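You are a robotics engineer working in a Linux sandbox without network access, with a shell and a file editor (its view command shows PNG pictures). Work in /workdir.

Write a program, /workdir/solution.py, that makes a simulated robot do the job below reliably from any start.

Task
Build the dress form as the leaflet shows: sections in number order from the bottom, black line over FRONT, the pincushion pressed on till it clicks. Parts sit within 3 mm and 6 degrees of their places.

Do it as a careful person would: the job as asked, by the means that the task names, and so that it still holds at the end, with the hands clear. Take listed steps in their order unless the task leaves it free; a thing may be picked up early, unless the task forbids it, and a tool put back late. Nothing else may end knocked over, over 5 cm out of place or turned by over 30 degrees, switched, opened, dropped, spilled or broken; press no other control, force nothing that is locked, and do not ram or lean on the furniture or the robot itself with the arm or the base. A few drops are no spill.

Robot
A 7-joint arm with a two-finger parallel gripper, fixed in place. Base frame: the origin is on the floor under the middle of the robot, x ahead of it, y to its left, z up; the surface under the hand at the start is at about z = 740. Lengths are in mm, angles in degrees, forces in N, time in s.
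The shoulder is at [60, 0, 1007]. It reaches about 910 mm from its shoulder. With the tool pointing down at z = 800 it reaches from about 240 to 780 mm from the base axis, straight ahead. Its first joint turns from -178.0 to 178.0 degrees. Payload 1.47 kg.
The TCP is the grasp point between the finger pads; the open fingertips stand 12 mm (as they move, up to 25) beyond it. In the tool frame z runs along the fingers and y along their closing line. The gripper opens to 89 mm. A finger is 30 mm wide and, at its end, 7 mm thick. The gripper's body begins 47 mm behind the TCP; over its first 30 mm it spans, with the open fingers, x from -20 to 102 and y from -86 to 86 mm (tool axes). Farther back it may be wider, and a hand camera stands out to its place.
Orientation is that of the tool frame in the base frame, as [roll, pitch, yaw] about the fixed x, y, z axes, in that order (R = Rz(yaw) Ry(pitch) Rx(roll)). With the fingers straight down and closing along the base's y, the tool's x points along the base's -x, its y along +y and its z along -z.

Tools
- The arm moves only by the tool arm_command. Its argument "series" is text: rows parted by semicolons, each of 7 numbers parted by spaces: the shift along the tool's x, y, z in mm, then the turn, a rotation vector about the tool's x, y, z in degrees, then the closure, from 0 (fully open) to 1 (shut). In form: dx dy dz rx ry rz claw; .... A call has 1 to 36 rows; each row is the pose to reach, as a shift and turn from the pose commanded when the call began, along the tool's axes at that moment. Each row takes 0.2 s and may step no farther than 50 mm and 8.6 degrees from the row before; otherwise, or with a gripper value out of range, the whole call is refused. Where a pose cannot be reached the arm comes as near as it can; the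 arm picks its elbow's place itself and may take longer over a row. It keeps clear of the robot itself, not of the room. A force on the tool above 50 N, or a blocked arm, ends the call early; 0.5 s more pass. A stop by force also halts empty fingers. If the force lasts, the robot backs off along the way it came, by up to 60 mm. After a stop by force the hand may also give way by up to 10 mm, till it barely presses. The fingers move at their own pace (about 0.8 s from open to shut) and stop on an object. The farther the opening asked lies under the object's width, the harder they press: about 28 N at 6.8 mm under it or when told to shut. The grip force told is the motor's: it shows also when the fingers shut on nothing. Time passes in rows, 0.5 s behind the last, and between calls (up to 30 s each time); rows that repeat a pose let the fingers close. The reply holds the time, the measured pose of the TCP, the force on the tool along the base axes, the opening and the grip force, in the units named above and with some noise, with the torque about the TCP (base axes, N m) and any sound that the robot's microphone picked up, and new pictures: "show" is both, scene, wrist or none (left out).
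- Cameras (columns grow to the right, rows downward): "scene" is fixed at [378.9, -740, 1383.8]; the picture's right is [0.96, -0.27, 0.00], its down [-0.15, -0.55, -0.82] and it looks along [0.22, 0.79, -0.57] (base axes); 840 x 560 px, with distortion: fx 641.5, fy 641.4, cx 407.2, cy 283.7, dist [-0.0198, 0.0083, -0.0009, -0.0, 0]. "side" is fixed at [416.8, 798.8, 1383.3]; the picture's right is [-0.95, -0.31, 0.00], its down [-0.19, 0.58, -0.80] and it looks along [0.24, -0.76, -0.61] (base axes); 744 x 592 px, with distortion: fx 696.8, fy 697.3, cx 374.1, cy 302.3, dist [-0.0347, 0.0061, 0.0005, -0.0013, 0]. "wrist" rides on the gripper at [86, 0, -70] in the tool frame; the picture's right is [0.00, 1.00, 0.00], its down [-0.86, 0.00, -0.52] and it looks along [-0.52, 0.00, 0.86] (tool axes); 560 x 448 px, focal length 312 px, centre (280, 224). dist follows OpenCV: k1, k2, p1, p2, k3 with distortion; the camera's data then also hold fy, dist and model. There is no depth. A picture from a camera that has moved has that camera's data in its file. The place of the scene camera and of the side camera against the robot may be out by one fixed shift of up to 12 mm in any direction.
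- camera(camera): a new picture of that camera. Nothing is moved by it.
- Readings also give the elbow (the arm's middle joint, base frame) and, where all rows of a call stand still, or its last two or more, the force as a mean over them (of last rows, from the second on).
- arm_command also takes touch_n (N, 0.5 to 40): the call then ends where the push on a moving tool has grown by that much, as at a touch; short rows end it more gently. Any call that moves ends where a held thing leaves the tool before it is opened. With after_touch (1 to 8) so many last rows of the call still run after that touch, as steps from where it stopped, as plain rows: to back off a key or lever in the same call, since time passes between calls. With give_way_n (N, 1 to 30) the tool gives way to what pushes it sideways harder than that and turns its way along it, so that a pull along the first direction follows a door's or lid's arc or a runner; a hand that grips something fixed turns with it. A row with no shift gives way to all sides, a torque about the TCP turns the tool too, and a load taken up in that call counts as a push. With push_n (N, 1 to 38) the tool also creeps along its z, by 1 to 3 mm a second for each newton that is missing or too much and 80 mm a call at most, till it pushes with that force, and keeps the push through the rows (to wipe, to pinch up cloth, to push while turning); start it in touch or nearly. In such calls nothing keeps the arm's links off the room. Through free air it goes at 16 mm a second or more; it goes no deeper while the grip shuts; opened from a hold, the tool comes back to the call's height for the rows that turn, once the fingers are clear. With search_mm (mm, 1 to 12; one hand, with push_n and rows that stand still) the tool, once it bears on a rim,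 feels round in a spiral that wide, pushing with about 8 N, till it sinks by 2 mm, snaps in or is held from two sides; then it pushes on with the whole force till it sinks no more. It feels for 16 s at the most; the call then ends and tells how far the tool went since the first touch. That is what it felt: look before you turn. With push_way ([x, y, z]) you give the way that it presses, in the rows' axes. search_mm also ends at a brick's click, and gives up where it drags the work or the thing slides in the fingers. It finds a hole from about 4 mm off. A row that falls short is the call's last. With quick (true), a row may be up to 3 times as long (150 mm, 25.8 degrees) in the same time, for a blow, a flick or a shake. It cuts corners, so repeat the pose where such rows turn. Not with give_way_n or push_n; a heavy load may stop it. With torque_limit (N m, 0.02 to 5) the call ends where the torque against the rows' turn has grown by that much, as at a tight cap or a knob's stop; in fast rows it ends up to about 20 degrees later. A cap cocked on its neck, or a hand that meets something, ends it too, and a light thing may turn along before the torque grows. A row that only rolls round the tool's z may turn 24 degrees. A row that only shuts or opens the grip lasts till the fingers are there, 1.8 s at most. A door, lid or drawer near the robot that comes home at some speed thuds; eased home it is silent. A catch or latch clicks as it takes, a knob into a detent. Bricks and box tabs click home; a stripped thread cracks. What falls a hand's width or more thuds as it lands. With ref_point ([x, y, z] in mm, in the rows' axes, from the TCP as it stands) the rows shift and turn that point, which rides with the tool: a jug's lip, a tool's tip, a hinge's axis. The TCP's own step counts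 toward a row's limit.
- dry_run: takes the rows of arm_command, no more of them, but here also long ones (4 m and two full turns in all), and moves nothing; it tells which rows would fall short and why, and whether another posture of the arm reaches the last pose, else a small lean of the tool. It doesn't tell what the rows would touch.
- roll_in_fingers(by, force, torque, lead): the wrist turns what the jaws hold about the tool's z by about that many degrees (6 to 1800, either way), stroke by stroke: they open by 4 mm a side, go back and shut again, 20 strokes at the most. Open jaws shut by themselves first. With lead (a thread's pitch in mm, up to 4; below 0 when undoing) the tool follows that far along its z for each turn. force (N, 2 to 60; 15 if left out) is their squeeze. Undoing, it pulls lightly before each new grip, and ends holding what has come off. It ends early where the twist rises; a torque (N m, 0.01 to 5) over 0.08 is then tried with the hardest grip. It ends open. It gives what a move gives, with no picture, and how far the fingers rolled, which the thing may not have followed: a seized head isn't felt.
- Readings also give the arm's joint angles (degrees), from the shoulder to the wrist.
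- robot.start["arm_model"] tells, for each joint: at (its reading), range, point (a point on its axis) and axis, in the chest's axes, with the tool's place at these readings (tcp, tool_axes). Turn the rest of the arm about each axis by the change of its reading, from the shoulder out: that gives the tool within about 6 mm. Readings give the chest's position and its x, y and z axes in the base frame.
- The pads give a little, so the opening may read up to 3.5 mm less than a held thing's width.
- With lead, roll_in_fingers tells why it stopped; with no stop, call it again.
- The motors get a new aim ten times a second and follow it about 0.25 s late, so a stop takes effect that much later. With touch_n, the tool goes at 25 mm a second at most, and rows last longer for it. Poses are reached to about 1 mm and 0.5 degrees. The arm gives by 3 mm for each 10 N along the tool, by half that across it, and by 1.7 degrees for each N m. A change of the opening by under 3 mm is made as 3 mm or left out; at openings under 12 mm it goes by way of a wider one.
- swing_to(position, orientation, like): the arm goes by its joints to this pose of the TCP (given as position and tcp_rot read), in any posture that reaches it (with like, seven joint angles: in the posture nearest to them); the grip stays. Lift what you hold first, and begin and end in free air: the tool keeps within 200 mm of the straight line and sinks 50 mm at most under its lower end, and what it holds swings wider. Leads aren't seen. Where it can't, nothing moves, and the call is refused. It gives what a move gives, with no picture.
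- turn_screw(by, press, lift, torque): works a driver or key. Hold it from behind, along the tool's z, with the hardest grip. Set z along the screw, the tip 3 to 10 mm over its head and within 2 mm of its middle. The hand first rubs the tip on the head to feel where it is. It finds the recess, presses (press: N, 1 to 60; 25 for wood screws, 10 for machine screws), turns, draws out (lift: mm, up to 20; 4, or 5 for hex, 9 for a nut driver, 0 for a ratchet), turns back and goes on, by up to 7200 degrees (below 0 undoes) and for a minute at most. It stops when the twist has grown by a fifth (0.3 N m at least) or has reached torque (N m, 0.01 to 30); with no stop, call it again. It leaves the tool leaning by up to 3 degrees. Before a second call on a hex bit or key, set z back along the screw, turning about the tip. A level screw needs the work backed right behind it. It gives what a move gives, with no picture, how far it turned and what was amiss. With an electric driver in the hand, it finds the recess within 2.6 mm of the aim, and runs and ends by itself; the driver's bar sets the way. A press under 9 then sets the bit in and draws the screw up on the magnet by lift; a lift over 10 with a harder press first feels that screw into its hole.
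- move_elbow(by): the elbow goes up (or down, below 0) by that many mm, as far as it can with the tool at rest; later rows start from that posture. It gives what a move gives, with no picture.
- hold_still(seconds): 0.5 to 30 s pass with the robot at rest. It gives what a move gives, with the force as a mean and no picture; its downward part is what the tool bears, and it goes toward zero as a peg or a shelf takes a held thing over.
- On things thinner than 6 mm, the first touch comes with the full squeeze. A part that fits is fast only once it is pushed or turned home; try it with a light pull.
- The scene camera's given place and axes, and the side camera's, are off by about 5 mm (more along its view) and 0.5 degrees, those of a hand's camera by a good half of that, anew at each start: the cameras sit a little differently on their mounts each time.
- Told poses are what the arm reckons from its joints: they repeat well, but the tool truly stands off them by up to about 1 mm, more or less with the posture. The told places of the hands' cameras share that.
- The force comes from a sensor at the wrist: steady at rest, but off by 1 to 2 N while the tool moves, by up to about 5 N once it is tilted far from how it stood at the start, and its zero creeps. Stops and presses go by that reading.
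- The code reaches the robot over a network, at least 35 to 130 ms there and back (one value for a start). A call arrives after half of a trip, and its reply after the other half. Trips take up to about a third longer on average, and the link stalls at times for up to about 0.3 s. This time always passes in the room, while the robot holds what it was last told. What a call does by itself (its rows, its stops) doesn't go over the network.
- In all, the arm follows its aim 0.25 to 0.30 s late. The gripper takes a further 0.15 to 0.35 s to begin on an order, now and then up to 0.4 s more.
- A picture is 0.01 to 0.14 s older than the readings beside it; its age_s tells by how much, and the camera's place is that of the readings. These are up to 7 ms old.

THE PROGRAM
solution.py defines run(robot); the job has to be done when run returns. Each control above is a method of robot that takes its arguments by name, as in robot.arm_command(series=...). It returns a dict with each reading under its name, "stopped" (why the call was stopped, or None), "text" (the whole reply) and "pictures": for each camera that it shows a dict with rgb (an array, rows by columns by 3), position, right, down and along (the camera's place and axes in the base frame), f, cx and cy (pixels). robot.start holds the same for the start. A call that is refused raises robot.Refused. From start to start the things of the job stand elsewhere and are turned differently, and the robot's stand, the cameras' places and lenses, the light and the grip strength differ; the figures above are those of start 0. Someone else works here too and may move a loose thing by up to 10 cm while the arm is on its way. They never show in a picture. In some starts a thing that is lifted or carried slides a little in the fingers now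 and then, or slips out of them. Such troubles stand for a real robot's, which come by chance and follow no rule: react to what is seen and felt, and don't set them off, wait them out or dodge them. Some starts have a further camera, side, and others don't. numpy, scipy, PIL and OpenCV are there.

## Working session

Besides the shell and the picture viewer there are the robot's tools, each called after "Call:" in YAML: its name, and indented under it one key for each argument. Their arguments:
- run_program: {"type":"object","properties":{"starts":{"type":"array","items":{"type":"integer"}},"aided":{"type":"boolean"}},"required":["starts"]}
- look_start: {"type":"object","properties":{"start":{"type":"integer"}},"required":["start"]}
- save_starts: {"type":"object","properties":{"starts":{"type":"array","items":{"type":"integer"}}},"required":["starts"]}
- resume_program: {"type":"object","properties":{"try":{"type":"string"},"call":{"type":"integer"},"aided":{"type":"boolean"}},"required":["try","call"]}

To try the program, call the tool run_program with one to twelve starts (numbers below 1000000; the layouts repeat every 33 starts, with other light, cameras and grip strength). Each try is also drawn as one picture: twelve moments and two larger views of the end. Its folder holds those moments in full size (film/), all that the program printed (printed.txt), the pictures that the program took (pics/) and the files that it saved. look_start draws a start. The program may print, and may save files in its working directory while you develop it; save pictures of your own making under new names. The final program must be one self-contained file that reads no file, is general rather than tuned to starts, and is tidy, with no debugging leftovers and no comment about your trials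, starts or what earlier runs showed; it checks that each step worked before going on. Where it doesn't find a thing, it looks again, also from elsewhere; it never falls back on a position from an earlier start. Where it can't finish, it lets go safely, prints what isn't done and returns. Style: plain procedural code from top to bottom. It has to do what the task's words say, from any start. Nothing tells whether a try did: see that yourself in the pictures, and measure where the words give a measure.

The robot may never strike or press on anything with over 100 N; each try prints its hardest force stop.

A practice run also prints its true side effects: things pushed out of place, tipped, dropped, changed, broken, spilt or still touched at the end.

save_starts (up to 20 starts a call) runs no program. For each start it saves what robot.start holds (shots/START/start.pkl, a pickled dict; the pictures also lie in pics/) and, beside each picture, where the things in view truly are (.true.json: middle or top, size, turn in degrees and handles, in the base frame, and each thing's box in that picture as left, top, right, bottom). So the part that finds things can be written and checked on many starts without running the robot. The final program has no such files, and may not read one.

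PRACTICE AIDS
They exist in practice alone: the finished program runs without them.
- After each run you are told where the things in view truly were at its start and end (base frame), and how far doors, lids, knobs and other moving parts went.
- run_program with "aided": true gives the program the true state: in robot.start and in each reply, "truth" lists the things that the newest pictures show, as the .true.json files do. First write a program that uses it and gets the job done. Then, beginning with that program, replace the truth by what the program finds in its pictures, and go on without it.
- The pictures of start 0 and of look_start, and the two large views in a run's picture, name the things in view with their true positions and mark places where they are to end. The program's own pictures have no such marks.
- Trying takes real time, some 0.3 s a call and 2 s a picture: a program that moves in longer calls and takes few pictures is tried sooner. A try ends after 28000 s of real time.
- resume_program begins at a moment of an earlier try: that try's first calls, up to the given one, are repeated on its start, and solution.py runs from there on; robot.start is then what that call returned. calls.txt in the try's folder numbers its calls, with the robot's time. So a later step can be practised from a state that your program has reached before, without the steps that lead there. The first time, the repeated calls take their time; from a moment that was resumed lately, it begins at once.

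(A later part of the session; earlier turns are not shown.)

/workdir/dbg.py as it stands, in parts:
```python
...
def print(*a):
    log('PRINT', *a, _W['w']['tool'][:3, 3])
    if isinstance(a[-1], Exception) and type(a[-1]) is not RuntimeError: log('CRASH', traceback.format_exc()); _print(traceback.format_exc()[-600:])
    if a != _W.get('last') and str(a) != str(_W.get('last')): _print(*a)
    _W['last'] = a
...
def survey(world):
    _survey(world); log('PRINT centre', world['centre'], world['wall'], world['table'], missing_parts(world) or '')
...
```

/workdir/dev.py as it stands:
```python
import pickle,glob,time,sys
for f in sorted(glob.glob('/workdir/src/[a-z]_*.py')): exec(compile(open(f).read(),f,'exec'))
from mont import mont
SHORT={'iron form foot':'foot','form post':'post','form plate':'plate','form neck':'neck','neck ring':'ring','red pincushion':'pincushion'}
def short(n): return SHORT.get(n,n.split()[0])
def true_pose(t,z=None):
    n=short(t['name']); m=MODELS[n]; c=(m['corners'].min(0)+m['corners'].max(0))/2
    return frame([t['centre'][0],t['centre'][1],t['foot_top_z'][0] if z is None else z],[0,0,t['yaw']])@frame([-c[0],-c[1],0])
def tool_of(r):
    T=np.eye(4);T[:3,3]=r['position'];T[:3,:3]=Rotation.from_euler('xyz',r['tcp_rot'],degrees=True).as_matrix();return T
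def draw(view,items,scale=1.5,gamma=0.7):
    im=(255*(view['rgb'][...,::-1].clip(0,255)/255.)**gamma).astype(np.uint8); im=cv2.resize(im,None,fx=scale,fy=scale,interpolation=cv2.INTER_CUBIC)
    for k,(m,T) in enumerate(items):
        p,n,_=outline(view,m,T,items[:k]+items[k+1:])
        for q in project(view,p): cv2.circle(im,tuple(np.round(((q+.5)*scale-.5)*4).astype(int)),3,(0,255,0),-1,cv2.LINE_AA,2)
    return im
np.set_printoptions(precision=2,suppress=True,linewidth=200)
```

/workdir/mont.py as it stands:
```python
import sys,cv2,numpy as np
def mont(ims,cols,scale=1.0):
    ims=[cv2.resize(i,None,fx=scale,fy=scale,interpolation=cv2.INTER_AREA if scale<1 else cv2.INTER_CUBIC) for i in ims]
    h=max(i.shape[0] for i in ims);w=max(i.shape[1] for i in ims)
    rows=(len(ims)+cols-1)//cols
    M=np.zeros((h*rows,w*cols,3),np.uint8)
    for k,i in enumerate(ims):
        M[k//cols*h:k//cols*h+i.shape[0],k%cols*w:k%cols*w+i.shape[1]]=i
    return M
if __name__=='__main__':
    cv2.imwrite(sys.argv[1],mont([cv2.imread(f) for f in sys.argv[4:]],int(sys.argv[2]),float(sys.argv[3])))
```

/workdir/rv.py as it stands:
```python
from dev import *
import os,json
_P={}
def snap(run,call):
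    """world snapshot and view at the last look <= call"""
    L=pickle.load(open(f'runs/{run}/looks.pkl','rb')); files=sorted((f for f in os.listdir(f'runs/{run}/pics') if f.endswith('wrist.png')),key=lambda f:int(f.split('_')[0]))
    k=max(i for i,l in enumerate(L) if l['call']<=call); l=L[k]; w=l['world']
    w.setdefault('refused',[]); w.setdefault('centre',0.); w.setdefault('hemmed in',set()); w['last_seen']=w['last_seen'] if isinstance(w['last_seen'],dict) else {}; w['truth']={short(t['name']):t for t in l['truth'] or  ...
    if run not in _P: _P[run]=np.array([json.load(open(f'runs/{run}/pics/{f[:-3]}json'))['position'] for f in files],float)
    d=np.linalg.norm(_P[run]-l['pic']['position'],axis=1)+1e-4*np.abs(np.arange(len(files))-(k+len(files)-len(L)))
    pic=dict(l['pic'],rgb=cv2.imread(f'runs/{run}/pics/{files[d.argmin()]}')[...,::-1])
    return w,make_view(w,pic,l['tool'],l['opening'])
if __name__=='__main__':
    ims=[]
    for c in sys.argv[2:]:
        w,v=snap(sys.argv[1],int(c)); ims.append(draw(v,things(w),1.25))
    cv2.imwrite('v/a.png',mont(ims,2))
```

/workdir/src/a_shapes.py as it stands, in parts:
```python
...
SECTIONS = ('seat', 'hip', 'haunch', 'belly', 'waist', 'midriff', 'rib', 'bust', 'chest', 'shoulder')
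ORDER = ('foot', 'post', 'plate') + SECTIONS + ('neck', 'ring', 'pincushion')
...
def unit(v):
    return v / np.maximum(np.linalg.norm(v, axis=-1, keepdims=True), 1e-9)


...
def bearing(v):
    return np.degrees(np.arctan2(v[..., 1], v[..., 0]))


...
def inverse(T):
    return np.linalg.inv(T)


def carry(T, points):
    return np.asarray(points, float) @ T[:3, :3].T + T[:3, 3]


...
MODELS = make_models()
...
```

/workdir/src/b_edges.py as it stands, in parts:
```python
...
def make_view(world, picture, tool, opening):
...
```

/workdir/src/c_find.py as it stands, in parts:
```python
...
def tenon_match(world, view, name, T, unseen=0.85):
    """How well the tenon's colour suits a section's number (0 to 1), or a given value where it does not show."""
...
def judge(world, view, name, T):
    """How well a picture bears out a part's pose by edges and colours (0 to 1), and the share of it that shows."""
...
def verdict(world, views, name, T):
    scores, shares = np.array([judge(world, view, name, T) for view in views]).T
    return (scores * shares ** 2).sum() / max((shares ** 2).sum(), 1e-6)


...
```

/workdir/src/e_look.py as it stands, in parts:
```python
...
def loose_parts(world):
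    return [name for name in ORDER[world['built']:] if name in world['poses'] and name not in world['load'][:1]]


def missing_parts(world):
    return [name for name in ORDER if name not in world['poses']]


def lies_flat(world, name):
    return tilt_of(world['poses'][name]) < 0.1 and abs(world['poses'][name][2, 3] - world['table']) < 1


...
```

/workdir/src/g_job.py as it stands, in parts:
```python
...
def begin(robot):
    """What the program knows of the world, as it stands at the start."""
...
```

Call:
run_program:
  starts: [28,61,94,65,59]
  aided: true

```text
start 28: the program ran to its end; ended at 916 s after 683 calls; force stops 0; side effects: none; picture: runs/043_start28/film.png
truly, at the start (base frame, mm): iron form foot middle [371.0, 45.0, 755.0], turned 8.0 degrees; form post middle [478.0, 40.0, 774.0], turned -79.0 degrees; form plate middle [451.0, 202.0, 753.0], turned -91.0 degrees; seat section middle [647.0, -70.0, 751.0], turned -98.0 degrees; hip section middle [618.0, 244.0, 751.0], turned -97.0 degrees; haunch section middle [440.0, -290.0, 751.0], turned 162.0 degrees; belly section middle [536.0, 132.0, 751.0], turned -89.0 degrees; waist section middle [706.0, -204.0, 751.0], turned -66.0 degrees; midriff section middle [566.0, -103.0, 751.0], turned -82.0 degrees; rib section middle [720.0, 282.0, 751.0], turned -72.0 degrees; bust section middle [602.0, -275.0, 751.0], turned -135.0 degrees; chest section middle [527.0, 255.0, 751.0], turned -79.0 degrees; shoulder section middle [641.0, 131.0, 751.0], turned -118.0 degrees; form neck middle [743.0, -304.0, 759.0], turned 136.0 degrees; neck ring middle [443.0, -169.0, 744.0], turned 89.0 degrees; red pincushion middle [649.0, 36.0, 754.0], turned 86.0 degrees
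truly, at the end (base frame, mm): iron form foot middle [371.0, 45.0, 755.0], turned 8.0 degrees; form post middle [371.0, 46.0, 786.0], turned 97.0 degrees; form plate middle [371.0, 46.0, 819.0], turned -173.0 degrees; seat section middle [371.0, 48.0, 837.0], turned 7.0 degrees; hip section middle [371.0, 48.0, 854.0], turned 7.0 degrees; haunch section middle [371.0, 48.0, 871.0], turned 7.0 degrees; belly section middle [371.0, 47.0, 888.0], turned 7.0 degrees; waist section middle [371.0, 45.0, 905.0], turned 7.0 degrees; midriff section middle [371.0, 43.0, 922.0], turned 7.0 degrees; rib section middle [371.0, 41.0, 939.0], turned 7.0 degrees; bust section middle [371.0, 42.0, 956.0], turned 8.0 degrees; chest section middle [371.0, 43.0, 973.0], turned 8.0 degrees; shoulder section middle [371.0, 46.0, 990.0], turned 8.0 degrees; form neck middle [371.0, 46.0, 1014.0], turned 8.0 degrees; neck ring middle [371.0, 46.0, 1020.0], turned 104.0 degrees; red pincushion middle [371.0, 46.0, 1038.0], turned 86.0 degrees
The neck is not where it was.
Trouble: the neck has been moved
The dress form is built, and the pincushion has clicked home.
built 16 cpu 34

start 61: the program ran to its end; ended at 960 s after 725 calls; force stops 0; side effects: none; picture: runs/043_start61/film.png
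truly, at the start (base frame, mm): iron form foot middle [371.0, 45.0, 755.0], turned 8.0 degrees; form post middle [478.0, 40.0, 774.0], turned -79.0 degrees; form plate middle [451.0, 202.0, 753.0], turned -91.0 degrees; seat section middle [647.0, -70.0, 751.0], turned -98.0 degrees; hip section middle [618.0, 244.0, 751.0], turned -97.0 degrees; haunch section middle [440.0, -290.0, 751.0], turned 162.0 degrees; belly section middle [536.0, 132.0, 751.0], turned -89.0 degrees; waist section middle [706.0, -204.0, 751.0], turned -66.0 degrees; midriff section middle [566.0, -103.0, 751.0], turned -82.0 degrees; rib section middle [720.0, 282.0, 751.0], turned -72.0 degrees; bust section middle [602.0, -275.0, 751.0], turned -135.0 degrees; chest section middle [527.0, 255.0, 751.0], turned -79.0 degrees; shoulder section middle [641.0, 131.0, 751.0], turned -118.0 degrees; form neck middle [743.0, -304.0, 759.0], turned 136.0 degrees; neck ring middle [443.0, -169.0, 744.0], turned 89.0 degrees; red pincushion middle [649.0, 36.0, 754.0], turned 86.0 degrees
truly, at the end (base frame, mm): iron form foot middle [371.0, 45.0, 755.0], turned 8.0 degrees; form post middle [371.0, 45.0, 786.0], turned -172.0 degrees; form plate middle [371.0, 45.0, 819.0], turned -172.0 degrees; seat section middle [371.0, 47.0, 837.0], turned 8.0 degrees; hip section middle [371.0, 47.0, 854.0], turned 8.0 degrees; haunch section middle [370.0, 47.0, 871.0], turned 8.0 degrees; belly section middle [371.0, 46.0, 888.0], turned 8.0 degrees; waist section middle [371.0, 45.0, 905.0], turned 8.0 degrees; midriff section middle [371.0, 43.0, 922.0], turned 8.0 degrees; rib section middle [371.0, 40.0, 939.0], turned 8.0 degrees; bust section middle [371.0, 41.0, 956.0], turned 8.0 degrees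; chest section middle [371.0, 43.0, 973.0], turned 8.0 degrees; shoulder section middle [371.0, 45.0, 990.0], turned 8.0 degrees; form neck middle [371.0, 46.0, 1014.0], turned 8.0 degrees; neck ring middle [371.0, 45.0, 1020.0], turned 101.0 degrees; red pincushion middle [371.0, 45.0, 1038.0], turned 92.0 degrees
The dress form is built, and the pincushion has clicked home.
built 16 cpu 36

start 94: the program ran to its end; ended at 353 s after 173 calls; force stops 0; side effects: none; picture: runs/043_start94/film.png
truly, at the start (base frame, mm): iron form foot middle [371.0, 45.0, 755.0], turned 8.0 degrees; form post middle [478.0, 40.0, 774.0], turned -79.0 degrees; form plate middle [451.0, 202.0, 753.0], turned -91.0 degrees; seat section middle [647.0, -70.0, 751.0], turned -98.0 degrees; hip section middle [618.0, 244.0, 751.0], turned -97.0 degrees; haunch section middle [440.0, -290.0, 751.0], turned 162.0 degrees; belly section middle [536.0, 132.0, 751.0], turned -89.0 degrees; waist section middle [706.0, -204.0, 751.0], turned -66.0 degrees; midriff section middle [566.0, -103.0, 751.0], turned -82.0 degrees; rib section middle [720.0, 282.0, 751.0], turned -72.0 degrees; bust section middle [602.0, -275.0, 751.0], turned -135.0 degrees; chest section middle [527.0, 255.0, 751.0], turned -79.0 degrees; shoulder section middle [641.0, 131.0, 751.0], turned -118.0 degrees; form neck middle [743.0, -304.0, 759.0], turned 136.0 degrees; neck ring middle [443.0, -169.0, 744.0], turned 89.0 degrees; red pincushion middle [649.0, 36.0, 754.0], turned 86.0 degrees
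truly, at the end (base frame, mm): iron form foot middle [371.0, 45.0, 755.0], turned 8.0 degrees; form post middle [478.0, 40.0, 774.0], turned -79.0 degrees; form plate middle [451.0, 202.0, 753.0], turned -91.0 degrees; seat section middle [647.0, -70.0, 751.0], turned -98.0 degrees; hip section middle [618.0, 244.0, 751.0], turned -97.0 degrees; haunch section middle [440.0, -290.0, 751.0], turned 162.0 degrees; belly section middle [536.0, 132.0, 751.0], turned -89.0 degrees; waist section middle [706.0, -204.0, 751.0], turned -66.0 degrees; midriff section middle [566.0, -103.0, 751.0], turned -82.0 degrees; rib section middle [720.0, 282.0, 751.0], turned -72.0 degrees; bust section middle [602.0, -275.0, 751.0], turned -135.0 degrees; chest section middle [527.0, 255.0, 751.0], turned -79.0 degrees; shoulder section middle [641.0, 131.0, 751.0], turned -118.0 degrees; form neck middle [743.0, -304.0, 759.0], turned 136.0 degrees; neck ring middle [443.0, -169.0, 744.0], turned 89.0 degrees; red pincushion middle [649.0, 36.0, 754.0], turned 86.0 degrees
The hip is not where it was.
Trouble: the hip has been moved
The hip is not where it was.
Trouble: the hip has been moved
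The hip is not where it was.
Trouble: the hip has been moved
The hip is not where it was.
Trouble: the hip has been moved
The hip is not where it was.
Trouble: the hip has been moved
The hip is not where it was.
Trouble: the hip has been moved
The hip is not where it was.
Trouble: the hip has been moved
The hip is not where it was.
Trouble: the hip has been moved
Not done: post, plate, seat, hip, haunch, belly, waist, midriff, rib, bust, chest, shoulder, neck, ring, pincushion
built 1 cpu 108

start 65: the program ran to its end; ended at 966 s after 705 calls; force stops 0; side effects: none; picture: runs/043_start65/film.png
truly, at the start (base frame, mm): iron form foot middle [418.0, -108.0, 755.0], turned -179.0 degrees; form post middle [494.0, -20.0, 774.0], turned 64.0 degrees; form plate middle [378.0, 46.0, 753.0], turned 160.0 degrees; seat section middle [615.0, -216.0, 751.0], turned -82.0 degrees; hip section middle [619.0, 221.0, 751.0], turned -94.0 degrees; haunch section middle [487.0, -358.0, 751.0], turned -91.0 degrees; belly section middle [586.0, 29.0, 751.0], turned -83.0 degrees; waist section middle [700.0, -212.0, 751.0], turned -64.0 degrees; midriff section middle [450.0, -232.0, 751.0], turned 41.0 degrees; rib section middle [727.0, 197.0, 751.0], turned -60.0 degrees; bust section middle [617.0, -360.0, 751.0], turned -92.0 degrees; chest section middle [442.0, 235.0, 751.0], turned -58.0 degrees; shoulder section middle [703.0, 37.0, 751.0], turned -113.0 degrees; form neck middle [647.0, -447.0, 759.0], turned 140.0 degrees; neck ring middle [704.0, -117.0, 744.0], turned -137.0 degrees; red pincushion middle [635.0, -86.0, 754.0], turned 165.0 degrees
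truly, at the end (base frame, mm): iron form foot middle [418.0, -108.0, 755.0], turned -179.0 degrees; form post middle [418.0, -108.0, 786.0], turned 1.0 degrees; form plate middle [418.0, -109.0, 819.0], turned -179.0 degrees; seat section middle [418.0, -110.0, 837.0], turned -179.0 degrees; hip section middle [418.0, -111.0, 854.0], turned -179.0 degrees; haunch section middle [418.0, -111.0, 871.0], turned -179.0 degrees; belly section middle [418.0, -109.0, 888.0], turned -179.0 degrees; waist section middle [417.0, -108.0, 905.0], turned -179.0 degrees; midriff section middle [417.0, -107.0, 922.0], turned -179.0 degrees; rib section middle [417.0, -103.0, 939.0], turned -179.0 degrees; bust section middle [417.0, -105.0, 956.0], turned -179.0 degrees; chest section middle [417.0, -106.0, 973.0], turned -179.0 degrees; shoulder section middle [417.0, -109.0, 990.0], turned -179.0 degrees; form neck middle [417.0, -110.0, 1014.0], turned -180.0 degrees; neck ring middle [417.0, -109.0, 1020.0], turned 73.0 degrees; red pincushion middle [417.0, -109.0, 1038.0], turned 43.0 degrees
The dress form is built, and the pincushion has clicked home.
built 16 cpu 31

start 59: the program ran to its end; ended at 1076 s after 758 calls; force stops 0; side effects: none; picture: runs/043_start59/film.png
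truly, at the start (base frame, mm): iron form foot middle [440.0, 114.0, 755.0], turned -173.0 degrees; form post middle [520.0, -144.0, 774.0], turned -137.0 degrees; form plate middle [503.0, -20.0, 753.0], turned 74.0 degrees; seat section middle [612.0, -137.0, 751.0], turned -60.0 degrees; hip section middle [629.0, 325.0, 751.0], turned -98.0 degrees; haunch section middle [524.0, -285.0, 751.0], turned -60.0 degrees; belly section middle [648.0, 50.0, 751.0], turned -115.0 degrees; waist section middle [726.0, -161.0, 751.0], turned -45.0 degrees; midriff section middle [378.0, -51.0, 751.0], turned -120.0 degrees; rib section middle [720.0, 280.0, 751.0], turned -66.0 degrees; bust section middle [648.0, -254.0, 751.0], turned -89.0 degrees; chest section middle [539.0, 306.0, 751.0], turned 84.0 degrees; shoulder section middle [698.0, 160.0, 751.0], turned -75.0 degrees; form neck middle [704.0, -344.0, 759.0], turned 12.0 degrees; neck ring middle [643.0, 443.0, 744.0], turned -139.0 degrees; red pincushion middle [738.0, 53.0, 754.0], turned -156.0 degrees
truly, at the end (base frame, mm): iron form foot middle [440.0, 114.0, 755.0], turned -173.0 degrees; form post middle [440.0, 114.0, 786.0], turned 7.0 degrees; form plate middle [440.0, 114.0, 819.0], turned -172.0 degrees; seat section middle [440.0, 112.0, 837.0], turned -172.0 degrees; hip section middle [440.0, 112.0, 854.0], turned -172.0 degrees; haunch section middle [440.0, 112.0, 871.0], turned -172.0 degrees; belly section middle [440.0, 113.0, 888.0], turned -172.0 degrees; waist section middle [440.0, 115.0, 905.0], turned -172.0 degrees; midriff section middle [440.0, 116.0, 922.0], turned -172.0 degrees; rib section middle [439.0, 119.0, 939.0], turned -172.0 degrees; bust section middle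 [440.0, 118.0, 956.0], turned -172.0 degrees; chest section middle [440.0, 116.0, 973.0], turned -173.0 degrees; shoulder section middle [440.0, 113.0, 990.0], turned -173.0 degrees; form neck middle [440.0, 113.0, 1014.0], turned -173.0 degrees; neck ring middle [440.0, 113.0, 1020.0], turned 53.0 degrees; red pincushion middle [440.0, 113.0, 1038.0], turned 28.0 degrees
The dress form is built, and the pincushion has clicked home.
built 16 cpu 34
```

```bash
cd /workdir && cut -c1-160 runs/043_start94/log.txt | head -50; python3 - <<'EOF'
import pickle,numpy as np
L=pickle.load(open('/workdir/runs/043_start94/looks.pkl','rb'))
for l in L[14:40]:
    w=l['world']; T=w['poses'].get('hip')
    print(l['call'], None if T is None else (T[:3,3].round(1), round(np.degrees(np.arctan2(T[1,0],T[0,0]))), T[2,2].round(3)), [n for n in ('seat','haunch','belly','waist','midriff','rib','bust','chest','shoulder','neck','ring','pincushion','post','plate') if n not in w['poses']])
EOF
```

```text
5 8 drift [0.26 -1.30 -0.24] [-0.18 -0.10 -0.10]
9 15 drift [0.95 -0.54 0.55] [0.00 -0.10 0.00]
13 22 drift [0.29 -1.06 0.14] [-0.00 -0.00 -0.00]
20 31 drift [0.32 -1.15 0.22] [0.01 0.00 -0.16]
22 33 drift [0.02 -1.12 0.02] [-0.04 0.10 -0.08]
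33 58 PRINT centre 39.33 961.78 740.15 ['hip']
46 88 drift [-0.27 -1.68 0.11] [-0.10 -0.00 -0.00]
50 94 drift [-0.78 1.77 0.43] [0.10 -0.00 -0.00]
64 122 drift [-0.85 1.49 -0.20] [-0.10 -0.10 -0.00]
66 127 drift [-0.24 -2.07 -0.97] [-0.21 0.00 -0.39]
70 135 drift [-0.16 -2.06 0.06] [0.00 0.00 -0.00]
75 143 drift [1.02 0.80 0.44] [-0.08 0.00 -0.10]
75 143 aside hip
78 148 drift [-0.31 0.09 2.15] [-0.03 -0.10 -0.10]
83 155 PRINT The hip is not where it was. [552.60 -237.80 874.70]
83 155 PRINT Trouble: the hip has been moved [552.60 -237.80 874.70]
90 171 drift [-0.05 2.42 -0.10] [0.12 0.00 -0.10]
93 176 drift [0.24 -1.33 -1.28] [0.02 0.00 -0.10]
93 176 aside hip
95 180 drift [-0.14 0.65 0.76] [-0.13 -0.10 -0.10]
99 186 PRINT The hip is not where it was. [556.30 -234.50 877.30]
99 186 PRINT Trouble: the hip has been moved [556.30 -234.50 877.30]
106 201 drift [0.40 0.90 -0.42] [0.00 0.10 -0.00]
108 206 drift [-0.09 -1.21 -0.12] [-0.08 0.00 -0.10]
108 206 aside hip
114 215 PRINT The hip is not where it was. [556.10 -232.60 877.40]
114 215 PRINT Trouble: the hip has been moved [556.10 -232.60 877.40]
119 226 aside hip
123 232 PRINT The hip is not where it was. [630.00 -296.20 887.90]
123 232 PRINT Trouble: the hip has been moved [630.00 -296.20 887.90]
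126 244 aside hip
129 249 PRINT The hip is not where it was. [629.10 -297.70 892.00]
129 249 PRINT Trouble: the hip has been moved [629.10 -297.70 892.00]
132 257 aside hip
139 267 PRINT The hip is not where it was. [555.90 -234.10 873.80]
139 267 PRINT Trouble: the hip has been moved [555.90 -234.10 873.80]
142 273 drift [0.39 1.08 -0.42] [-0.02 -0.00 0.10]
142 273 aside hip
145 278 PRINT The hip is not where it was. [628.10 -296.90 881.20]
145 278 PRINT Trouble: the hip has been moved [628.10 -296.90 881.20]
152 302 drift [0.48 0.86 0.21] [-0.00 0.00 -0.00]
154 305 drift [0.28 0.80 -0.76] [0.08 0.20 0.10]
160 316 drift [-0.26 1.90 0.67] [0.05 -0.20 0.19]
164 324 drift [0.51 -1.48 0.29] [-0.20 0.00 -0.10]
169 335 drift [0.31 1.00 -0.44] [0.04 -0.00 -0.19]
169 335 aside hip
172 340 PRINT The hip is not where it was. [629.80 -295.40 880.00]
172 340 PRINT Trouble: the hip has been moved [629.80 -295.40 880.00]
173 353 PRINT Not done: post, plate, seat, hip, haunch, belly, waist, midriff, rib, bust, chest, shoulder, neck, ring, pincushion [628.50 -294.40 919.30]
33 None []
37 None []
40 None []
43 None []
46 None []
50 None []
54 None []
59 None []
62 None []
64 None []
67 None []
71 None []
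75 None []
79 (array([ 605.3, -279.4,  765.3]), -130, np.float64(-0.979)) []
83 (array([ 602.8, -277.7,  767.3]), -127, np.float64(-0.96)) []
86 None []
88 None []
91 None []
93 None []
95 (array([ 601.4, -281.5,  766.2]), -135, np.float64(-0.962)) []
99 (array([ 602.9, -281.3,  768.7]), -134, np.float64(-0.91)) []
102 None []
104 None []
106 None []
108 None []
110 (array([ 601.4, -281.3,  766.4]), -135, np.float64(-0.961)) []
```

```bash
cd /workdir && cat > t31.py <<'EOF'
from rv import *
run='043_start94'
for c in (33,37,75,79):
    w,v=snap(run,c)
    print(c,{n:(T[:2,3].round(0).tolist(),round(bearing(T[:3,0]))) for n,T in w['poses'].items()})
EOF
python3 t31.py; cat pv.py; python3 pv.py 043_start94 0 12 0.6
```

```text
33 {'leaflet': ([787.0, -11.0], 3), 'chest': ([529.0, 255.0], -79), 'belly': ([535.0, 132.0], -89), 'shoulder': ([640.0, 131.0], -118), 'plate': ([450.0, 201.0], 89), 'post': ([477.0, 41.0], 10), 'bust': ([613.0, 239.0], 88), 'midriff': ([567.0, -103.0], -82), 'haunch': ([440.0, -288.0], 162), 'seat': ([644.0, -69.0], -98), 'foot': ([370.0, 45.0], 8), 'ring': ([442.0, -169.0], -1), 'waist': ([705.0, -203.0], -67), 'neck': ([742.0, -303.0], 135), 'pincushion': ([648.0, 36.0], -1), 'rib': ([723.0, 283.0], -72)}
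37 {'leaflet': ([787.0, -11.0], 3), 'chest': ([530.0, 255.0], -79), 'belly': ([536.0, 132.0], -89), 'shoulder': ([642.0, 131.0], -118), 'plate': ([451.0, 202.0], 89), 'post': ([478.0, 40.0], 10), 'bust': ([614.0, 239.0], 87), 'midriff': ([568.0, -103.0], -82), 'haunch': ([441.0, -288.0], 162), 'seat': ([646.0, -69.0], -98), 'foot': ([371.0, 46.0], 8), 'ring': ([443.0, -169.0], -4), 'waist': ([707.0, -204.0], -66), 'neck': ([744.0, -304.0], 134), 'pincushion': ([649.0, 36.0], 0), 'rib': ([725.0, 283.0], -72)}
75 {'leaflet': ([787.0, -11.0], 3), 'chest': ([530.0, 255.0], -79), 'belly': ([536.0, 132.0], -89), 'shoulder': ([642.0, 131.0], -118), 'plate': ([451.0, 202.0], 89), 'post': ([478.0, 40.0], 10), 'bust': ([614.0, 239.0], 87), 'midriff': ([568.0, -103.0], -82), 'haunch': ([441.0, -288.0], 162), 'seat': ([646.0, -69.0], -98), 'foot': ([371.0, 46.0], 8), 'ring': ([443.0, -169.0], -4), 'waist': ([707.0, -204.0], -66), 'neck': ([744.0, -304.0], 134), 'pincushion': ([649.0, 36.0], 0), 'rib': ([725.0, 283.0], -72)}
79 {'leaflet': ([787.0, -11.0], 3), 'chest': ([530.0, 255.0], -79), 'belly': ([536.0, 132.0], -89), 'shoulder': ([642.0, 131.0], -118), 'plate': ([451.0, 202.0], 89), 'post': ([478.0, 40.0], 10), 'bust': ([614.0, 239.0], 87), 'midriff': ([568.0, -103.0], -82), 'haunch': ([441.0, -288.0], 162), 'seat': ([646.0, -69.0], -98), 'foot': ([371.0, 46.0], 8), 'ring': ([443.0, -169.0], -4), 'waist': ([707.0, -204.0], -66), 'neck': ([744.0, -304.0], 134), 'pincushion': ([649.0, 36.0], 0), 'rib': ([725.0, 283.0], -72), 'hip': ([605.0, -279.0], -130)}
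import sys,os,cv2,json,numpy as np
from mont import mont
run,a,b=sys.argv[1],int(sys.argv[2]),int(sys.argv[3]); sc=float(sys.argv[4]) if len(sys.argv)>4 else 0.6
fs=sorted((int(f.split('_')[0]),f) for f in os.listdir(f'runs/{run}/pics') if f.endswith('wrist.png'))
ims=[]
for n,f in fs:
    if a<=n<=b:
        im=cv2.resize(cv2.imread(f'runs/{run}/pics/{f}'),None,fx=sc,fy=sc,interpolation=cv2.INTER_AREA); cv2.putText(im,str(n),(4,16),0,0.6,(0,255,255),2); ims.append(im)
cv2.imwrite('v/a.png',mont(ims,int(1400/(560*sc)))); print(len(ims))
5
```

View /workdir/v/a.png

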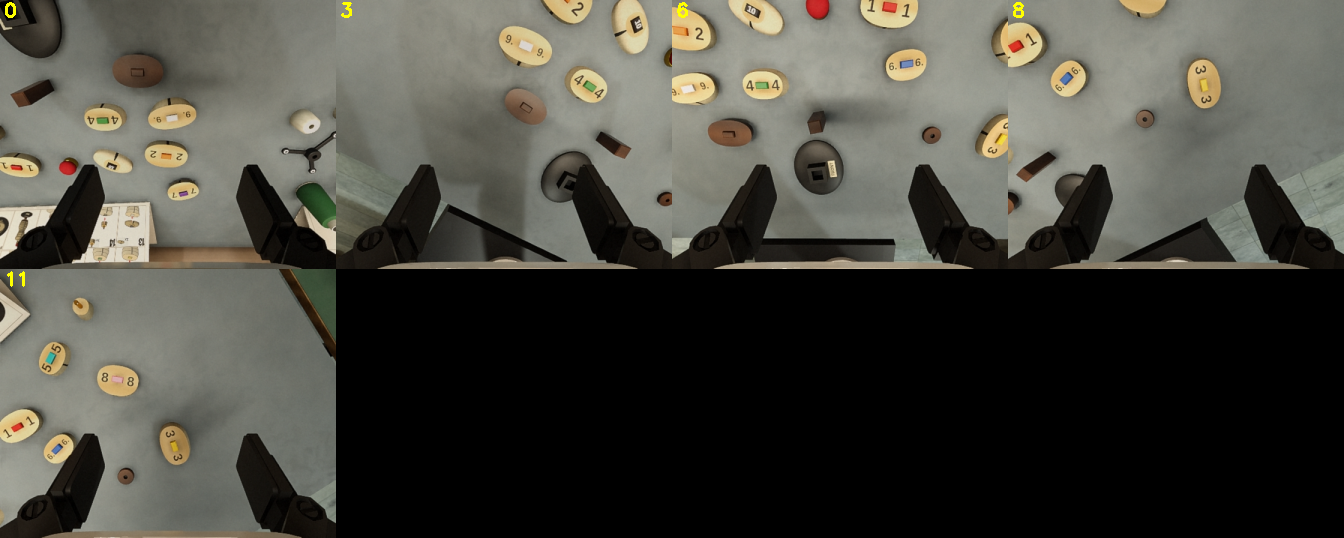

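```bash
cd /workdir && head -40 t24.py; echo ------; head -40 t27.py; cat > t31.py <<'EOF'
from rv import *
run='043_start94'
L=pickle.load(open(f'runs/{run}/looks.pkl','rb'))
w,_=snap(run,37)
views=[]
for l in L[:15]:
    _,v=snap(run,l['call']); v['camera']=v['told']@w['mount']; views.append(v)
for n in SECTIONS:
    if n in w['poses']:
        T=w['poses'][n]
        print(n, round(verdict(w,views,n,T),2), np.array([judge(w,v,n,T)[0] for v in views]), np.array([tenon_match(w,v,n,T,-1) for v in views]))
EOF
python3 t31.py; ls -d runs/*/looks.pkl | wc -l
```

```text
from rv import *
import dev
def log(*a): print('   ',*a)
dev.log=log
L=pickle.load(open('runs/033_start24/looks.pkl','rb'))
l=[l for l in L if l['world']['built']==13][0]; w=l['world']; w['poses'].pop('neck'); w['centre']=0.
def told(p):
    T=np.eye(4); T[:3,:3]=np.array([p[k] for k in ('right','down','along')]).T; T[:3,3]=p['position']; return T
cam2tool=inverse(told(l['pic']))@l['tool']
def view_of(run,n,opening):
    p=json.load(open(f'runs/{run}/pics/{n:03d}_wrist.json')); p['rgb']=cv2.imread(f'runs/{run}/pics/{n:03d}_wrist.png')[...,::-1]
    return make_view(w,p,told(p)@cam2tool,opening)
if __name__=='__main__':
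    views=[view_of('032_start24',n,22) for n in (649,652)]
    vs=iter(views); dev.look_at=lambda *a: next(vs)
    before=w['poses']['shoulder']
    print([ (judge(w,v,'shoulder',before),support(v,MODELS['shoulder'],before,things(w,'shoulder'))) for v in views])
    cv2.imwrite('v/b.png',mont([draw(v,things(w),1.25) for v in views],2))
    check_form(w); print(w['built'], inverse(before)@w['poses'].get('shoulder',np.eye(4)))
------
from rv import *
import dev
dev.log=lambda *a:None
for run,c in [('034_start54',143),('034_start54',113),('034_start21',147),('023_start16',77),('028_start47',806),('028_start51',230),('030_start69',169),('031_start74',139)]:
    w,v=snap(run,c); t=time.time(); r=resting_pose(w,0); tool=r@inverse(w['load'][1]); j,f=postures(w['arm'],[tool,above(w,tool,w['opening'])])
    print(run,w['load'][0],r[:3,3],round(tilt_of(r)),j[1].round(),f,posture_cost(j),round(time.time()-t,1))
seat 0.78 [0.   0.69 0.65 0.78 0.84 0.73 0.   0.   0.66 0.84 0.   0.   0.   0.   0.85] [-1. -1. -1.  1.  1.  1. -1. -1. -1.  1. -1. -1. -1. -1.  1.]
haunch 0.73 [0.   0.79 0.63 0.78 0.   0.   0.   0.   0.   0.   0.7  0.   0.   0.77 0.  ] [-1. -1.  1.  1. -1. -1. -1. -1. -1. -1.  1. -1. -1. -1. -1.]
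belly 0.83 [0.8  0.83 0.   0.   0.88 0.8  0.   0.84 0.84 0.   0.   0.8  0.88 0.   0.83] [ 1.  1. -1. -1. -1.  1. -1.  1.  1. -1. -1.  1. -1. -1.  1.]
waist 0.74 [0.   0.   0.   0.82 0.72 0.   0.   0.   0.79 0.76 0.71 0.   0.   0.   0.25] [-1. -1. -1.  1.  1. -1. -1. -1.  1.  1.  1. -1. -1. -1. -1.]
midriff 0.71 [0.   0.69 0.66 0.73 0.72 0.67 0.   0.   0.   0.76 0.66 0.   0.   0.   0.74] [-1.  1.  1.  1.  1.  1. -1. -1. -1.  1. -1. -1. -1. -1.  1.]
rib 0.68 [0.   0.   0.   0.   0.   0.65 0.69 0.78 0.75 0.   0.   0.47 0.   0.   0.  ] [-1. -1. -1. -1. -1.  1.  1.  1.  1. -1. -1. -1. -1. -1. -1.]
bust 0.44 [0.54 0.5  0.   0.   0.   0.37 0.35 0.41 0.48 0.54 0.   0.54 0.   0.   0.  ] [-1.    0.   -1.   -1.   -1.    0.68  0.61  0.6  -1.   -1.   -1.    0.   -1.   -1.   -1.  ]
chest 0.76 [0.78 0.78 0.   0.   0.   0.66 0.72 0.78 0.   0.   0.   0.82 0.   0.   0.  ] [ 1.  1. -1. -1. -1. -1.  1.  1. -1. -1. -1.  1. -1. -1. -1.]
shoulder 0.69 [0.75 0.77 0.   0.   0.6  0.67 0.72 0.85 0.74 0.62 0.   0.   0.   0.   0.6 ] [ 1. -1. -1. -1.  1.  1.  1. -1.  1. -1. -1. -1. -1. -1.  1.]
92
```

Call:
save_starts:
  starts: [26,27,29,30,31,32]

```text
shots/26: start.pkl, pics/000_scene.true.json, pics/000_wrist.true.json, pics/000_side.true.json
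shots/27: start.pkl, pics/000_scene.true.json, pics/000_wrist.true.json, pics/000_side.true.json
shots/29: start.pkl, pics/000_scene.true.json, pics/000_wrist.true.json, pics/000_side.true.json
shots/30: start.pkl, pics/000_scene.true.json, pics/000_wrist.true.json, pics/000_side.true.json
shots/31: start.pkl, pics/000_scene.true.json, pics/000_wrist.true.json, pics/000_side.true.json
shots/32: start.pkl, pics/000_scene.true.json, pics/000_wrist.true.json, pics/000_side.true.json
```

```bash
cd /workdir && nproc && for d in runs/*; do n=$(ls $d/pics 2>/dev/null | grep -c "wrist.png"); [ $n -gt 14 ] && echo -n "$(basename $d):$n "; done; echo; grep -n "def survey_poses" -A4 runs/012*/solution.py | head -8; du -sh runs; df -h . | tail -1; cat runs/038_start26/pics/003_wrist.json
```

```text
2
003_start1:17 004_start1:79 005_start16:109 009_start13:39 011_start13:16 012_start13:134 013_start0:129 013_start1:147 013_start2:127 013_start3:38 013_start4:23 013_start5:142 014_start0:38 015_start16:129 015_start19:129 015_start3:127 015_start4:129 015_start6:129 015_start7:132 015_start8:129 015_start9:122 016_start10:121 016_start11:128 016_start12:146 016_start14:135 016_start16:536 016_start19:125 016_start3:140 016_start4:128 016_start6:133 016_start8:133 017_start15:237 017_start17:254 017_start18:462 017_start33:70 017_start34:113 017_start35:218 018_start36:193 018_start37:135 018_start38:394 018_start39:159 018_start40:501 018_start41:447 019_start37:133 019_start42:122 019_start43:125 019_start44:153 019_start45:146 019_start46:130 021_start16:27 023_start16:49 024_start38:58 025_start15:241 026_start18:1994 027_start15:35 028_start47:193 028_start48:166 028_start49:328 028_start50:413 028_start51:248 028_start52:412 029_start66:208 029_start67:179 029_start68:483 030_start69:260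 030_start70:242 030_start71:212 031_start72:117 031_start73:130 031_start74:133 031_start80:127 031_start81:129 031_start83:123 032_start20:122 032_start21:174 032_start22:118 032_start23:122 032_start24:228 032_start25:140 033_start24:127 034_start101:116 034_start21:138 034_start54:141 034_start56:125 034_start87:156 035_start120:252 035_start57:452 035_start58:197 036_start120:113 037_start53:126 037_start55:154 037_start76:138 037_start84:120 037_start85:123 038_start26:132 038_start27:134 038_start28:216 038_start29:146 038_start30:129 038_start31:124 038_start32:116 039_start28:35 043_start28:123 043_start59:130 043_start61:123 043_start65:118 043_start94:67 
825:def survey_poses(world):
826-    rows = ((430, 245, 12, (32, 0, -32)), (550, 260, 25, (-36, -12, 12, 36)), (620, 280, 35, (27, 9, -9, -27)))
827-    return [pointing(world['arm']['points'][0] * [1, 1, 0] + reach * heading(way) + (world['table'] + height) * UP,
828-                     way, lean, way) for reach, height, lean, ways in rows for way in ways]
829-
7.2G	runs
/dev/vda        252G  8.9G   73G  11% /
{"position": [484.0, 264.8, 1070.9], "right": [0.53, -0.848, -0.0016], "down": [-0.8003, -0.5007, 0.3299], "along": [-0.2806, -0.1736, -0.944], "f": 312.2, "cx": 280.0, "cy": 224.0, "age_s": 0.096}
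```

```bash
cd /workdir && cat > t32.py <<'EOF'
"""offline replay of the survey: t32.py tag part parts"""
from rv import *
import dev, re
dev.log=lambda *a:None
def told(p):
    T=np.eye(4); T[:3,:3]=np.array([p[k] for k in ('right','down','along')]).T; T[:3,3]=p['position']; return T
class R: pass
def load_views(run,w,start):
    cam2tool=inverse(told(start['pictures']['wrist']))@tool_of(start)
    fs=sorted((int(f.split('_')[0]),f) for f in os.listdir(f'runs/{run}/pics') if f.endswith('wrist.png'))[1:30]
    ps=[]
    for n,f in fs:
        p=json.load(open(f'runs/{run}/pics/{f[:-3]}json')); p['file']=f'runs/{run}/pics/{f}'
        if ps and np.linalg.norm(np.array(p['position'])-ps[-1]['position'])<12: ps[-1]=p
        else: ps.append(p)
    out=[]
    for p in ps[:16]:
        p['rgb']=cv2.imread(p['file'])[...,::-1]; out.append((p,told(p)@cam2tool))
    return out
def replay(run):
    s=int(run.split('start')[1]); start=pickle.load(open(f'shots/{s%33}/start.pkl','rb'))
    r=R(); r.start=start; w=begin(r); ps=load_views(run,w,start); it=iter(ps); allv=[]
    def look_(world):
        p,tool=next(it); allv.append(make_view(world,p,tool,88.8)); return allv[-1]
    def look_at_(world,point,*a):
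        if len(allv)>=len(ps): return None
        p,tool=ps[len(allv)]
        d=unit(point-np.array(p['position']))@p['along']
        return look_(world) if d>0.96 else None
    dev.travel=lambda *a:None; dev.look=look_; dev.look_at=look_at_; dev.search=lambda *a:None
    truth={}
    for cam in ('scene','wrist'):
        truth.update({short(t['name']):t for t in json.load(open(f'shots/{s%33}/pics/000_{cam}.true.json'))['things']})
    return w,allv,truth
def runs_all():
    R_={}
    for d in sorted(glob.glob('runs/0*')):
        run=d[5:]
        if int(run[:3])<12 or run[:3] in ('014','023','024','027','036','021','022','040','041','042'): continue
        if os.path.isdir(d+'/pics') and sum(f.endswith('wrist.png') for f in os.listdir(d+'/pics'))>20: R_.setdefault(int(run.split('start')[1]),run)
    return list(R_.values())
if __name__=='__main__':
    tag,part,parts=sys.argv[1],int(sys.argv[2]),int(sys.argv[3]); res={}
    for run in (sys.argv[4:] or runs_all())[part::parts]:
        w,views,truth=replay(run); t=time.process_time()
        try: survey(w)
        except Exception as e: print(run,'ERR',repr(e)); continue
        t=time.process_time()-t
        wrong=[n for n in ORDER if n in w['poses'] and n in truth and np.linalg.norm(carry(w['poses'][n],MODELS[n]['middle'])[:2]-truth[n]['centre'][:2])>9]
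        st={}
        for n in loose_parts(w):
            T=w['poses'][n]; st[n]=(verdict(w,views,n,T),[tenon_match(w,v,n,T,-1) for v in views],n in wrong)
        res[run]=st
        print(run,len(views),'cpu %.0f'%t,'missing',missing_parts(w),'wrong',wrong,flush=True)
    pickle.dump(res,open(f't32_{tag}_{part}.pkl','wb'))
EOF
export OMP_NUM_THREADS=1 OPENBLAS_NUM_THREADS=1; (python3 t32.py old 0 2 > o1.txt 2>&1 &  python3 t32.py old 1 2 > o2.txt 2>&1; wait); cat o1.txt o2.txt | wc -l; cat o1.txt o2.txt | grep -v "missing \[\] wrong \[\]"; cat o1.txt | head -5
```

```text
81
035_start120 16 cpu 10 missing ['seat', 'hip'] wrong []
043_start61 15 cpu 10 missing ['seat', 'hip'] wrong []
043_start94 15 cpu 10 missing ['hip'] wrong ['bust']
032_start21 16 cpu 9 missing ['seat', 'hip'] wrong []
037_start53 ERR RuntimeError('the foot is not to be found')
012_start13 15 cpu 10 missing [] wrong []
013_start1 16 cpu 11 missing [] wrong []
013_start3 16 cpu 13 missing [] wrong []
013_start5 15 cpu 11 missing [] wrong []
015_start19 16 cpu 12 missing [] wrong []
```

```bash
cd /workdir && python3 - <<'EOF'
import pickle,numpy as np
res={**pickle.load(open('t32_old_0.pkl','rb')),**pickle.load(open('t32_old_1.pkl','rb'))}
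rows=[]
for run,st in res.items():
    for n,(v,tm,bad) in st.items():
        tm=np.array(tm); tm=tm[tm>=0]
        rows.append((v*tm.mean(),v,tm.mean(),tm.min(),len(tm),run,n,bad))
for r in sorted(rows)[:22]: print('%.2f v %.2f mean %.2f min %.2f n %d'%r[:5],*r[5:])
print()
for r in sorted(rows,key=lambda r:r[3])[:22]: print('%.2f v %.2f mean %.2f min %.2f n %d'%r[:5],*r[5:])
EOF
cat > t33.py <<'EOF'
from t32 import *
for run in sys.argv[1:]:
    w,views,truth=replay(run)
    _id=dev.__dict__.setdefault('_id',identify)
    def ident(world,view,names,*a):
        before=set(world['poses']); r=_id(world,view,names,*a)
        for n in set(world['poses'])-before:
            T=world['poses'][n]; c=carry(T,MODELS[n]['middle'])[:2]
            t=min(truth,key=lambda k:np.linalg.norm(c-truth[k]['centre'][:2]))
            if t!=n: print(run,'view',[v is view for v in views].index(True),n,'is really',t,judge(world,view,n,T),tenon_match(world,view,n,T,-1))
        return r
    dev.identify=ident
    try: survey(w)
    except Exception as e: print(e)
    print(run,missing_parts(w))
EOF
python3 t33.py 035_start120 043_start61 043_start94 037_start53
```

```text
0.17 v 0.44 mean 0.38 min 0.00 n 5 043_start94 bust True
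0.54 v 0.54 mean 1.00 min 1.00 n 4 028_start48 haunch False
0.54 v 0.54 mean 1.00 min 1.00 n 4 034_start54 midriff False
0.58 v 0.58 mean 1.00 min 1.00 n 8 032_start22 shoulder False
0.59 v 0.59 mean 1.00 min 1.00 n 5 028_start48 rib False
0.59 v 0.59 mean 1.00 min 1.00 n 11 032_start22 midriff False
0.59 v 0.59 mean 1.00 min 1.00 n 4 034_start87 midriff False
0.60 v 0.60 mean 1.00 min 1.00 n 6 028_start48 shoulder False
0.60 v 0.60 mean 1.00 min 1.00 n 8 034_start101 midriff False
0.60 v 0.60 mean 0.99 min 0.96 n 6 015_start19 midriff False
0.60 v 0.60 mean 1.00 min 1.00 n 16 032_start22 post False
0.60 v 0.60 mean 1.00 min 1.00 n 5 038_start27 bust False
0.60 v 0.60 mean 1.00 min 1.00 n 16 028_start48 pincushion False
0.61 v 0.61 mean 1.00 min 1.00 n 5 015_start19 rib False
0.61 v 0.61 mean 1.00 min 1.00 n 8 028_start48 midriff False
0.61 v 0.61 mean 1.00 min 1.00 n 16 028_start48 post False
0.61 v 0.61 mean 1.00 min 1.00 n 11 015_start19 seat False
0.62 v 0.62 mean 1.00 min 1.00 n 16 032_start22 ring False
0.62 v 0.62 mean 1.00 min 1.00 n 10 028_start48 seat False
0.62 v 0.62 mean 1.00 min 1.00 n 16 028_start48 ring False
0.62 v 0.62 mean 1.00 min 1.00 n 16 028_start48 plate False
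0.62 v 0.62 mean 1.00 min 1.00 n 7 037_start76 midriff False

0.17 v 0.44 mean 0.38 min 0.00 n 5 043_start94 bust True
0.63 v 0.68 mean 0.93 min 0.49 n 7 016_start11 midriff False
0.60 v 0.60 mean 0.99 min 0.96 n 6 015_start19 midriff False
0.79 v 0.79 mean 1.00 min 1.00 n 7 019_start43 hip False
0.79 v 0.79 mean 1.00 min 1.00 n 15 012_start13 post False
0.81 v 0.81 mean 1.00 min 1.00 n 15 012_start13 plate False
0.75 v 0.75 mean 1.00 min 1.00 n 8 012_start13 seat False
0.83 v 0.83 mean 1.00 min 1.00 n 5 012_start13 hip False
0.76 v 0.76 mean 1.00 min 1.00 n 4 012_start13 haunch False
0.82 v 0.82 mean 1.00 min 1.00 n 8 012_start13 belly False
0.74 v 0.74 mean 1.00 min 1.00 n 7 012_start13 waist False
0.71 v 0.71 mean 1.00 min 1.00 n 7 012_start13 midriff False
0.75 v 0.75 mean 1.00 min 1.00 n 4 012_start13 rib False
0.78 v 0.78 mean 1.00 min 1.00 n 5 012_start13 bust False
0.76 v 0.76 mean 1.00 min 1.00 n 7 012_start13 chest False
0.80 v 0.80 mean 1.00 min 1.00 n 7 012_start13 shoulder False
0.83 v 0.83 mean 1.00 min 1.00 n 15 012_start13 neck False
0.74 v 0.74 mean 1.00 min 1.00 n 15 012_start13 ring False
0.83 v 0.83 mean 1.00 min 1.00 n 15 012_start13 pincushion False
0.79 v 0.79 mean 1.00 min 1.00 n 16 013_start1 post False
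0.74 v 0.74 mean 1.00 min 1.00 n 16 013_start1 plate False
0.76 v 0.76 mean 1.00 min 1.00 n 10 013_start1 seat False
035_start120 view 0 seat is really hip (np.float64(0.6739313886968771), np.float64(0.7580174927113703)) -1
035_start120 ['seat', 'hip']
043_start61 view 1 hip is really seat (np.float64(0.5995324996791985), np.float64(0.7699115044247787)) -1
043_start61 ['seat', 'hip']
043_start94 view 1 bust is really hip (np.float64(0.6246007745181764), np.float64(0.8145454545454546)) -1
043_start94 ['hip']
the foot is not to be found
037_start53 ['foot']
```

```bash
cd /workdir && cat > t34.py <<'EOF'
from rv import *
import dev
dev.log=lambda *a:None
rows=[]
runs=[d.split('/')[1] for d in sorted(glob.glob('runs/0[1-4]*/looks.pkl')) if int(d[5:8])>=19 and d[5:8] not in ('023','024','027','036','026','040','041','042')]
for run in runs[int(sys.argv[1])::2]:
    L=pickle.load(open(f'runs/{run}/looks.pkl','rb'))
    files=sorted((f for f in os.listdir(f'runs/{run}/pics') if f.endswith('wrist.png')),key=lambda f:int(f.split('_')[0]))
    P=np.array([json.load(open(f'runs/{run}/pics/{f[:-3]}json'))['position'] for f in files],float)
    for k,l in enumerate(L[:-1]):
        w=l['world']; w.setdefault('centre',0.)
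        if not w['calibrated'] or w['load'] or w['built']>=13 or w['built']<3: continue
        n=ORDER[w['built']]; w2=L[k+1]['world']
        if n not in w2['poses'] or not lies_flat(w2,n) or w2['load']: continue
        T=w2['poses'][n]
        if unit(T[:3,3]-l['pic']['position'])@l['pic']['along']<0.97: continue
        d=np.linalg.norm(P-l['pic']['position'],axis=1)+1e-4*np.abs(np.arange(len(files))-(k+len(files)-len(L)))
        v=make_view(w,dict(l['pic'],rgb=cv2.imread(f'runs/{run}/pics/{files[d.argmin()]}')[...,::-1]),l['tool'],l['opening'])
        rows.append((tenon_match(w,v,n,T,-1),judge(w,v,n,T)[0],run,l['call'],n))
seen=[r for r in rows if r[0]>=0]
print(len(rows),len(seen)); [print('%.2f %.2f'%r[:2],*r[2:]) for r in sorted(seen)[:10]]
EOF
export OMP_NUM_THREADS=1 OPENBLAS_NUM_THREADS=1; (python3 t34.py 0 > o1.txt 2>&1 &  python3 t34.py 1 > o2.txt 2>&1; wait); cat o1.txt o2.txt
```

```text
386 386
0.60 0.31 028_start48 311 haunch
0.95 0.87 019_start43 220 hip
0.97 0.90 037_start85 215 hip
1.00 0.84 029_start67 322 hip
1.00 0.85 035_start57 348 hip
1.00 0.52 028_start48 543 rib
1.00 0.56 028_start52 456 hip
1.00 0.61 035_start57 716 shoulder
1.00 0.61 034_start54 289 seat
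1.00 0.63 035_start57 310 seat
259 259
0.96 0.87 033_start24 263 hip
1.00 0.91 028_start49 341 hip
1.00 0.53 035_start58 879 shoulder
1.00 0.60 035_start58 583 midriff
1.00 0.61 029_start66 724 rib
1.00 0.65 028_start47 593 waist
1.00 0.67 029_start66 597 belly
1.00 0.67 029_start66 477 haunch
1.00 0.68 019_start44 485 midriff
1.00 0.68 043_start59 468 rib
```

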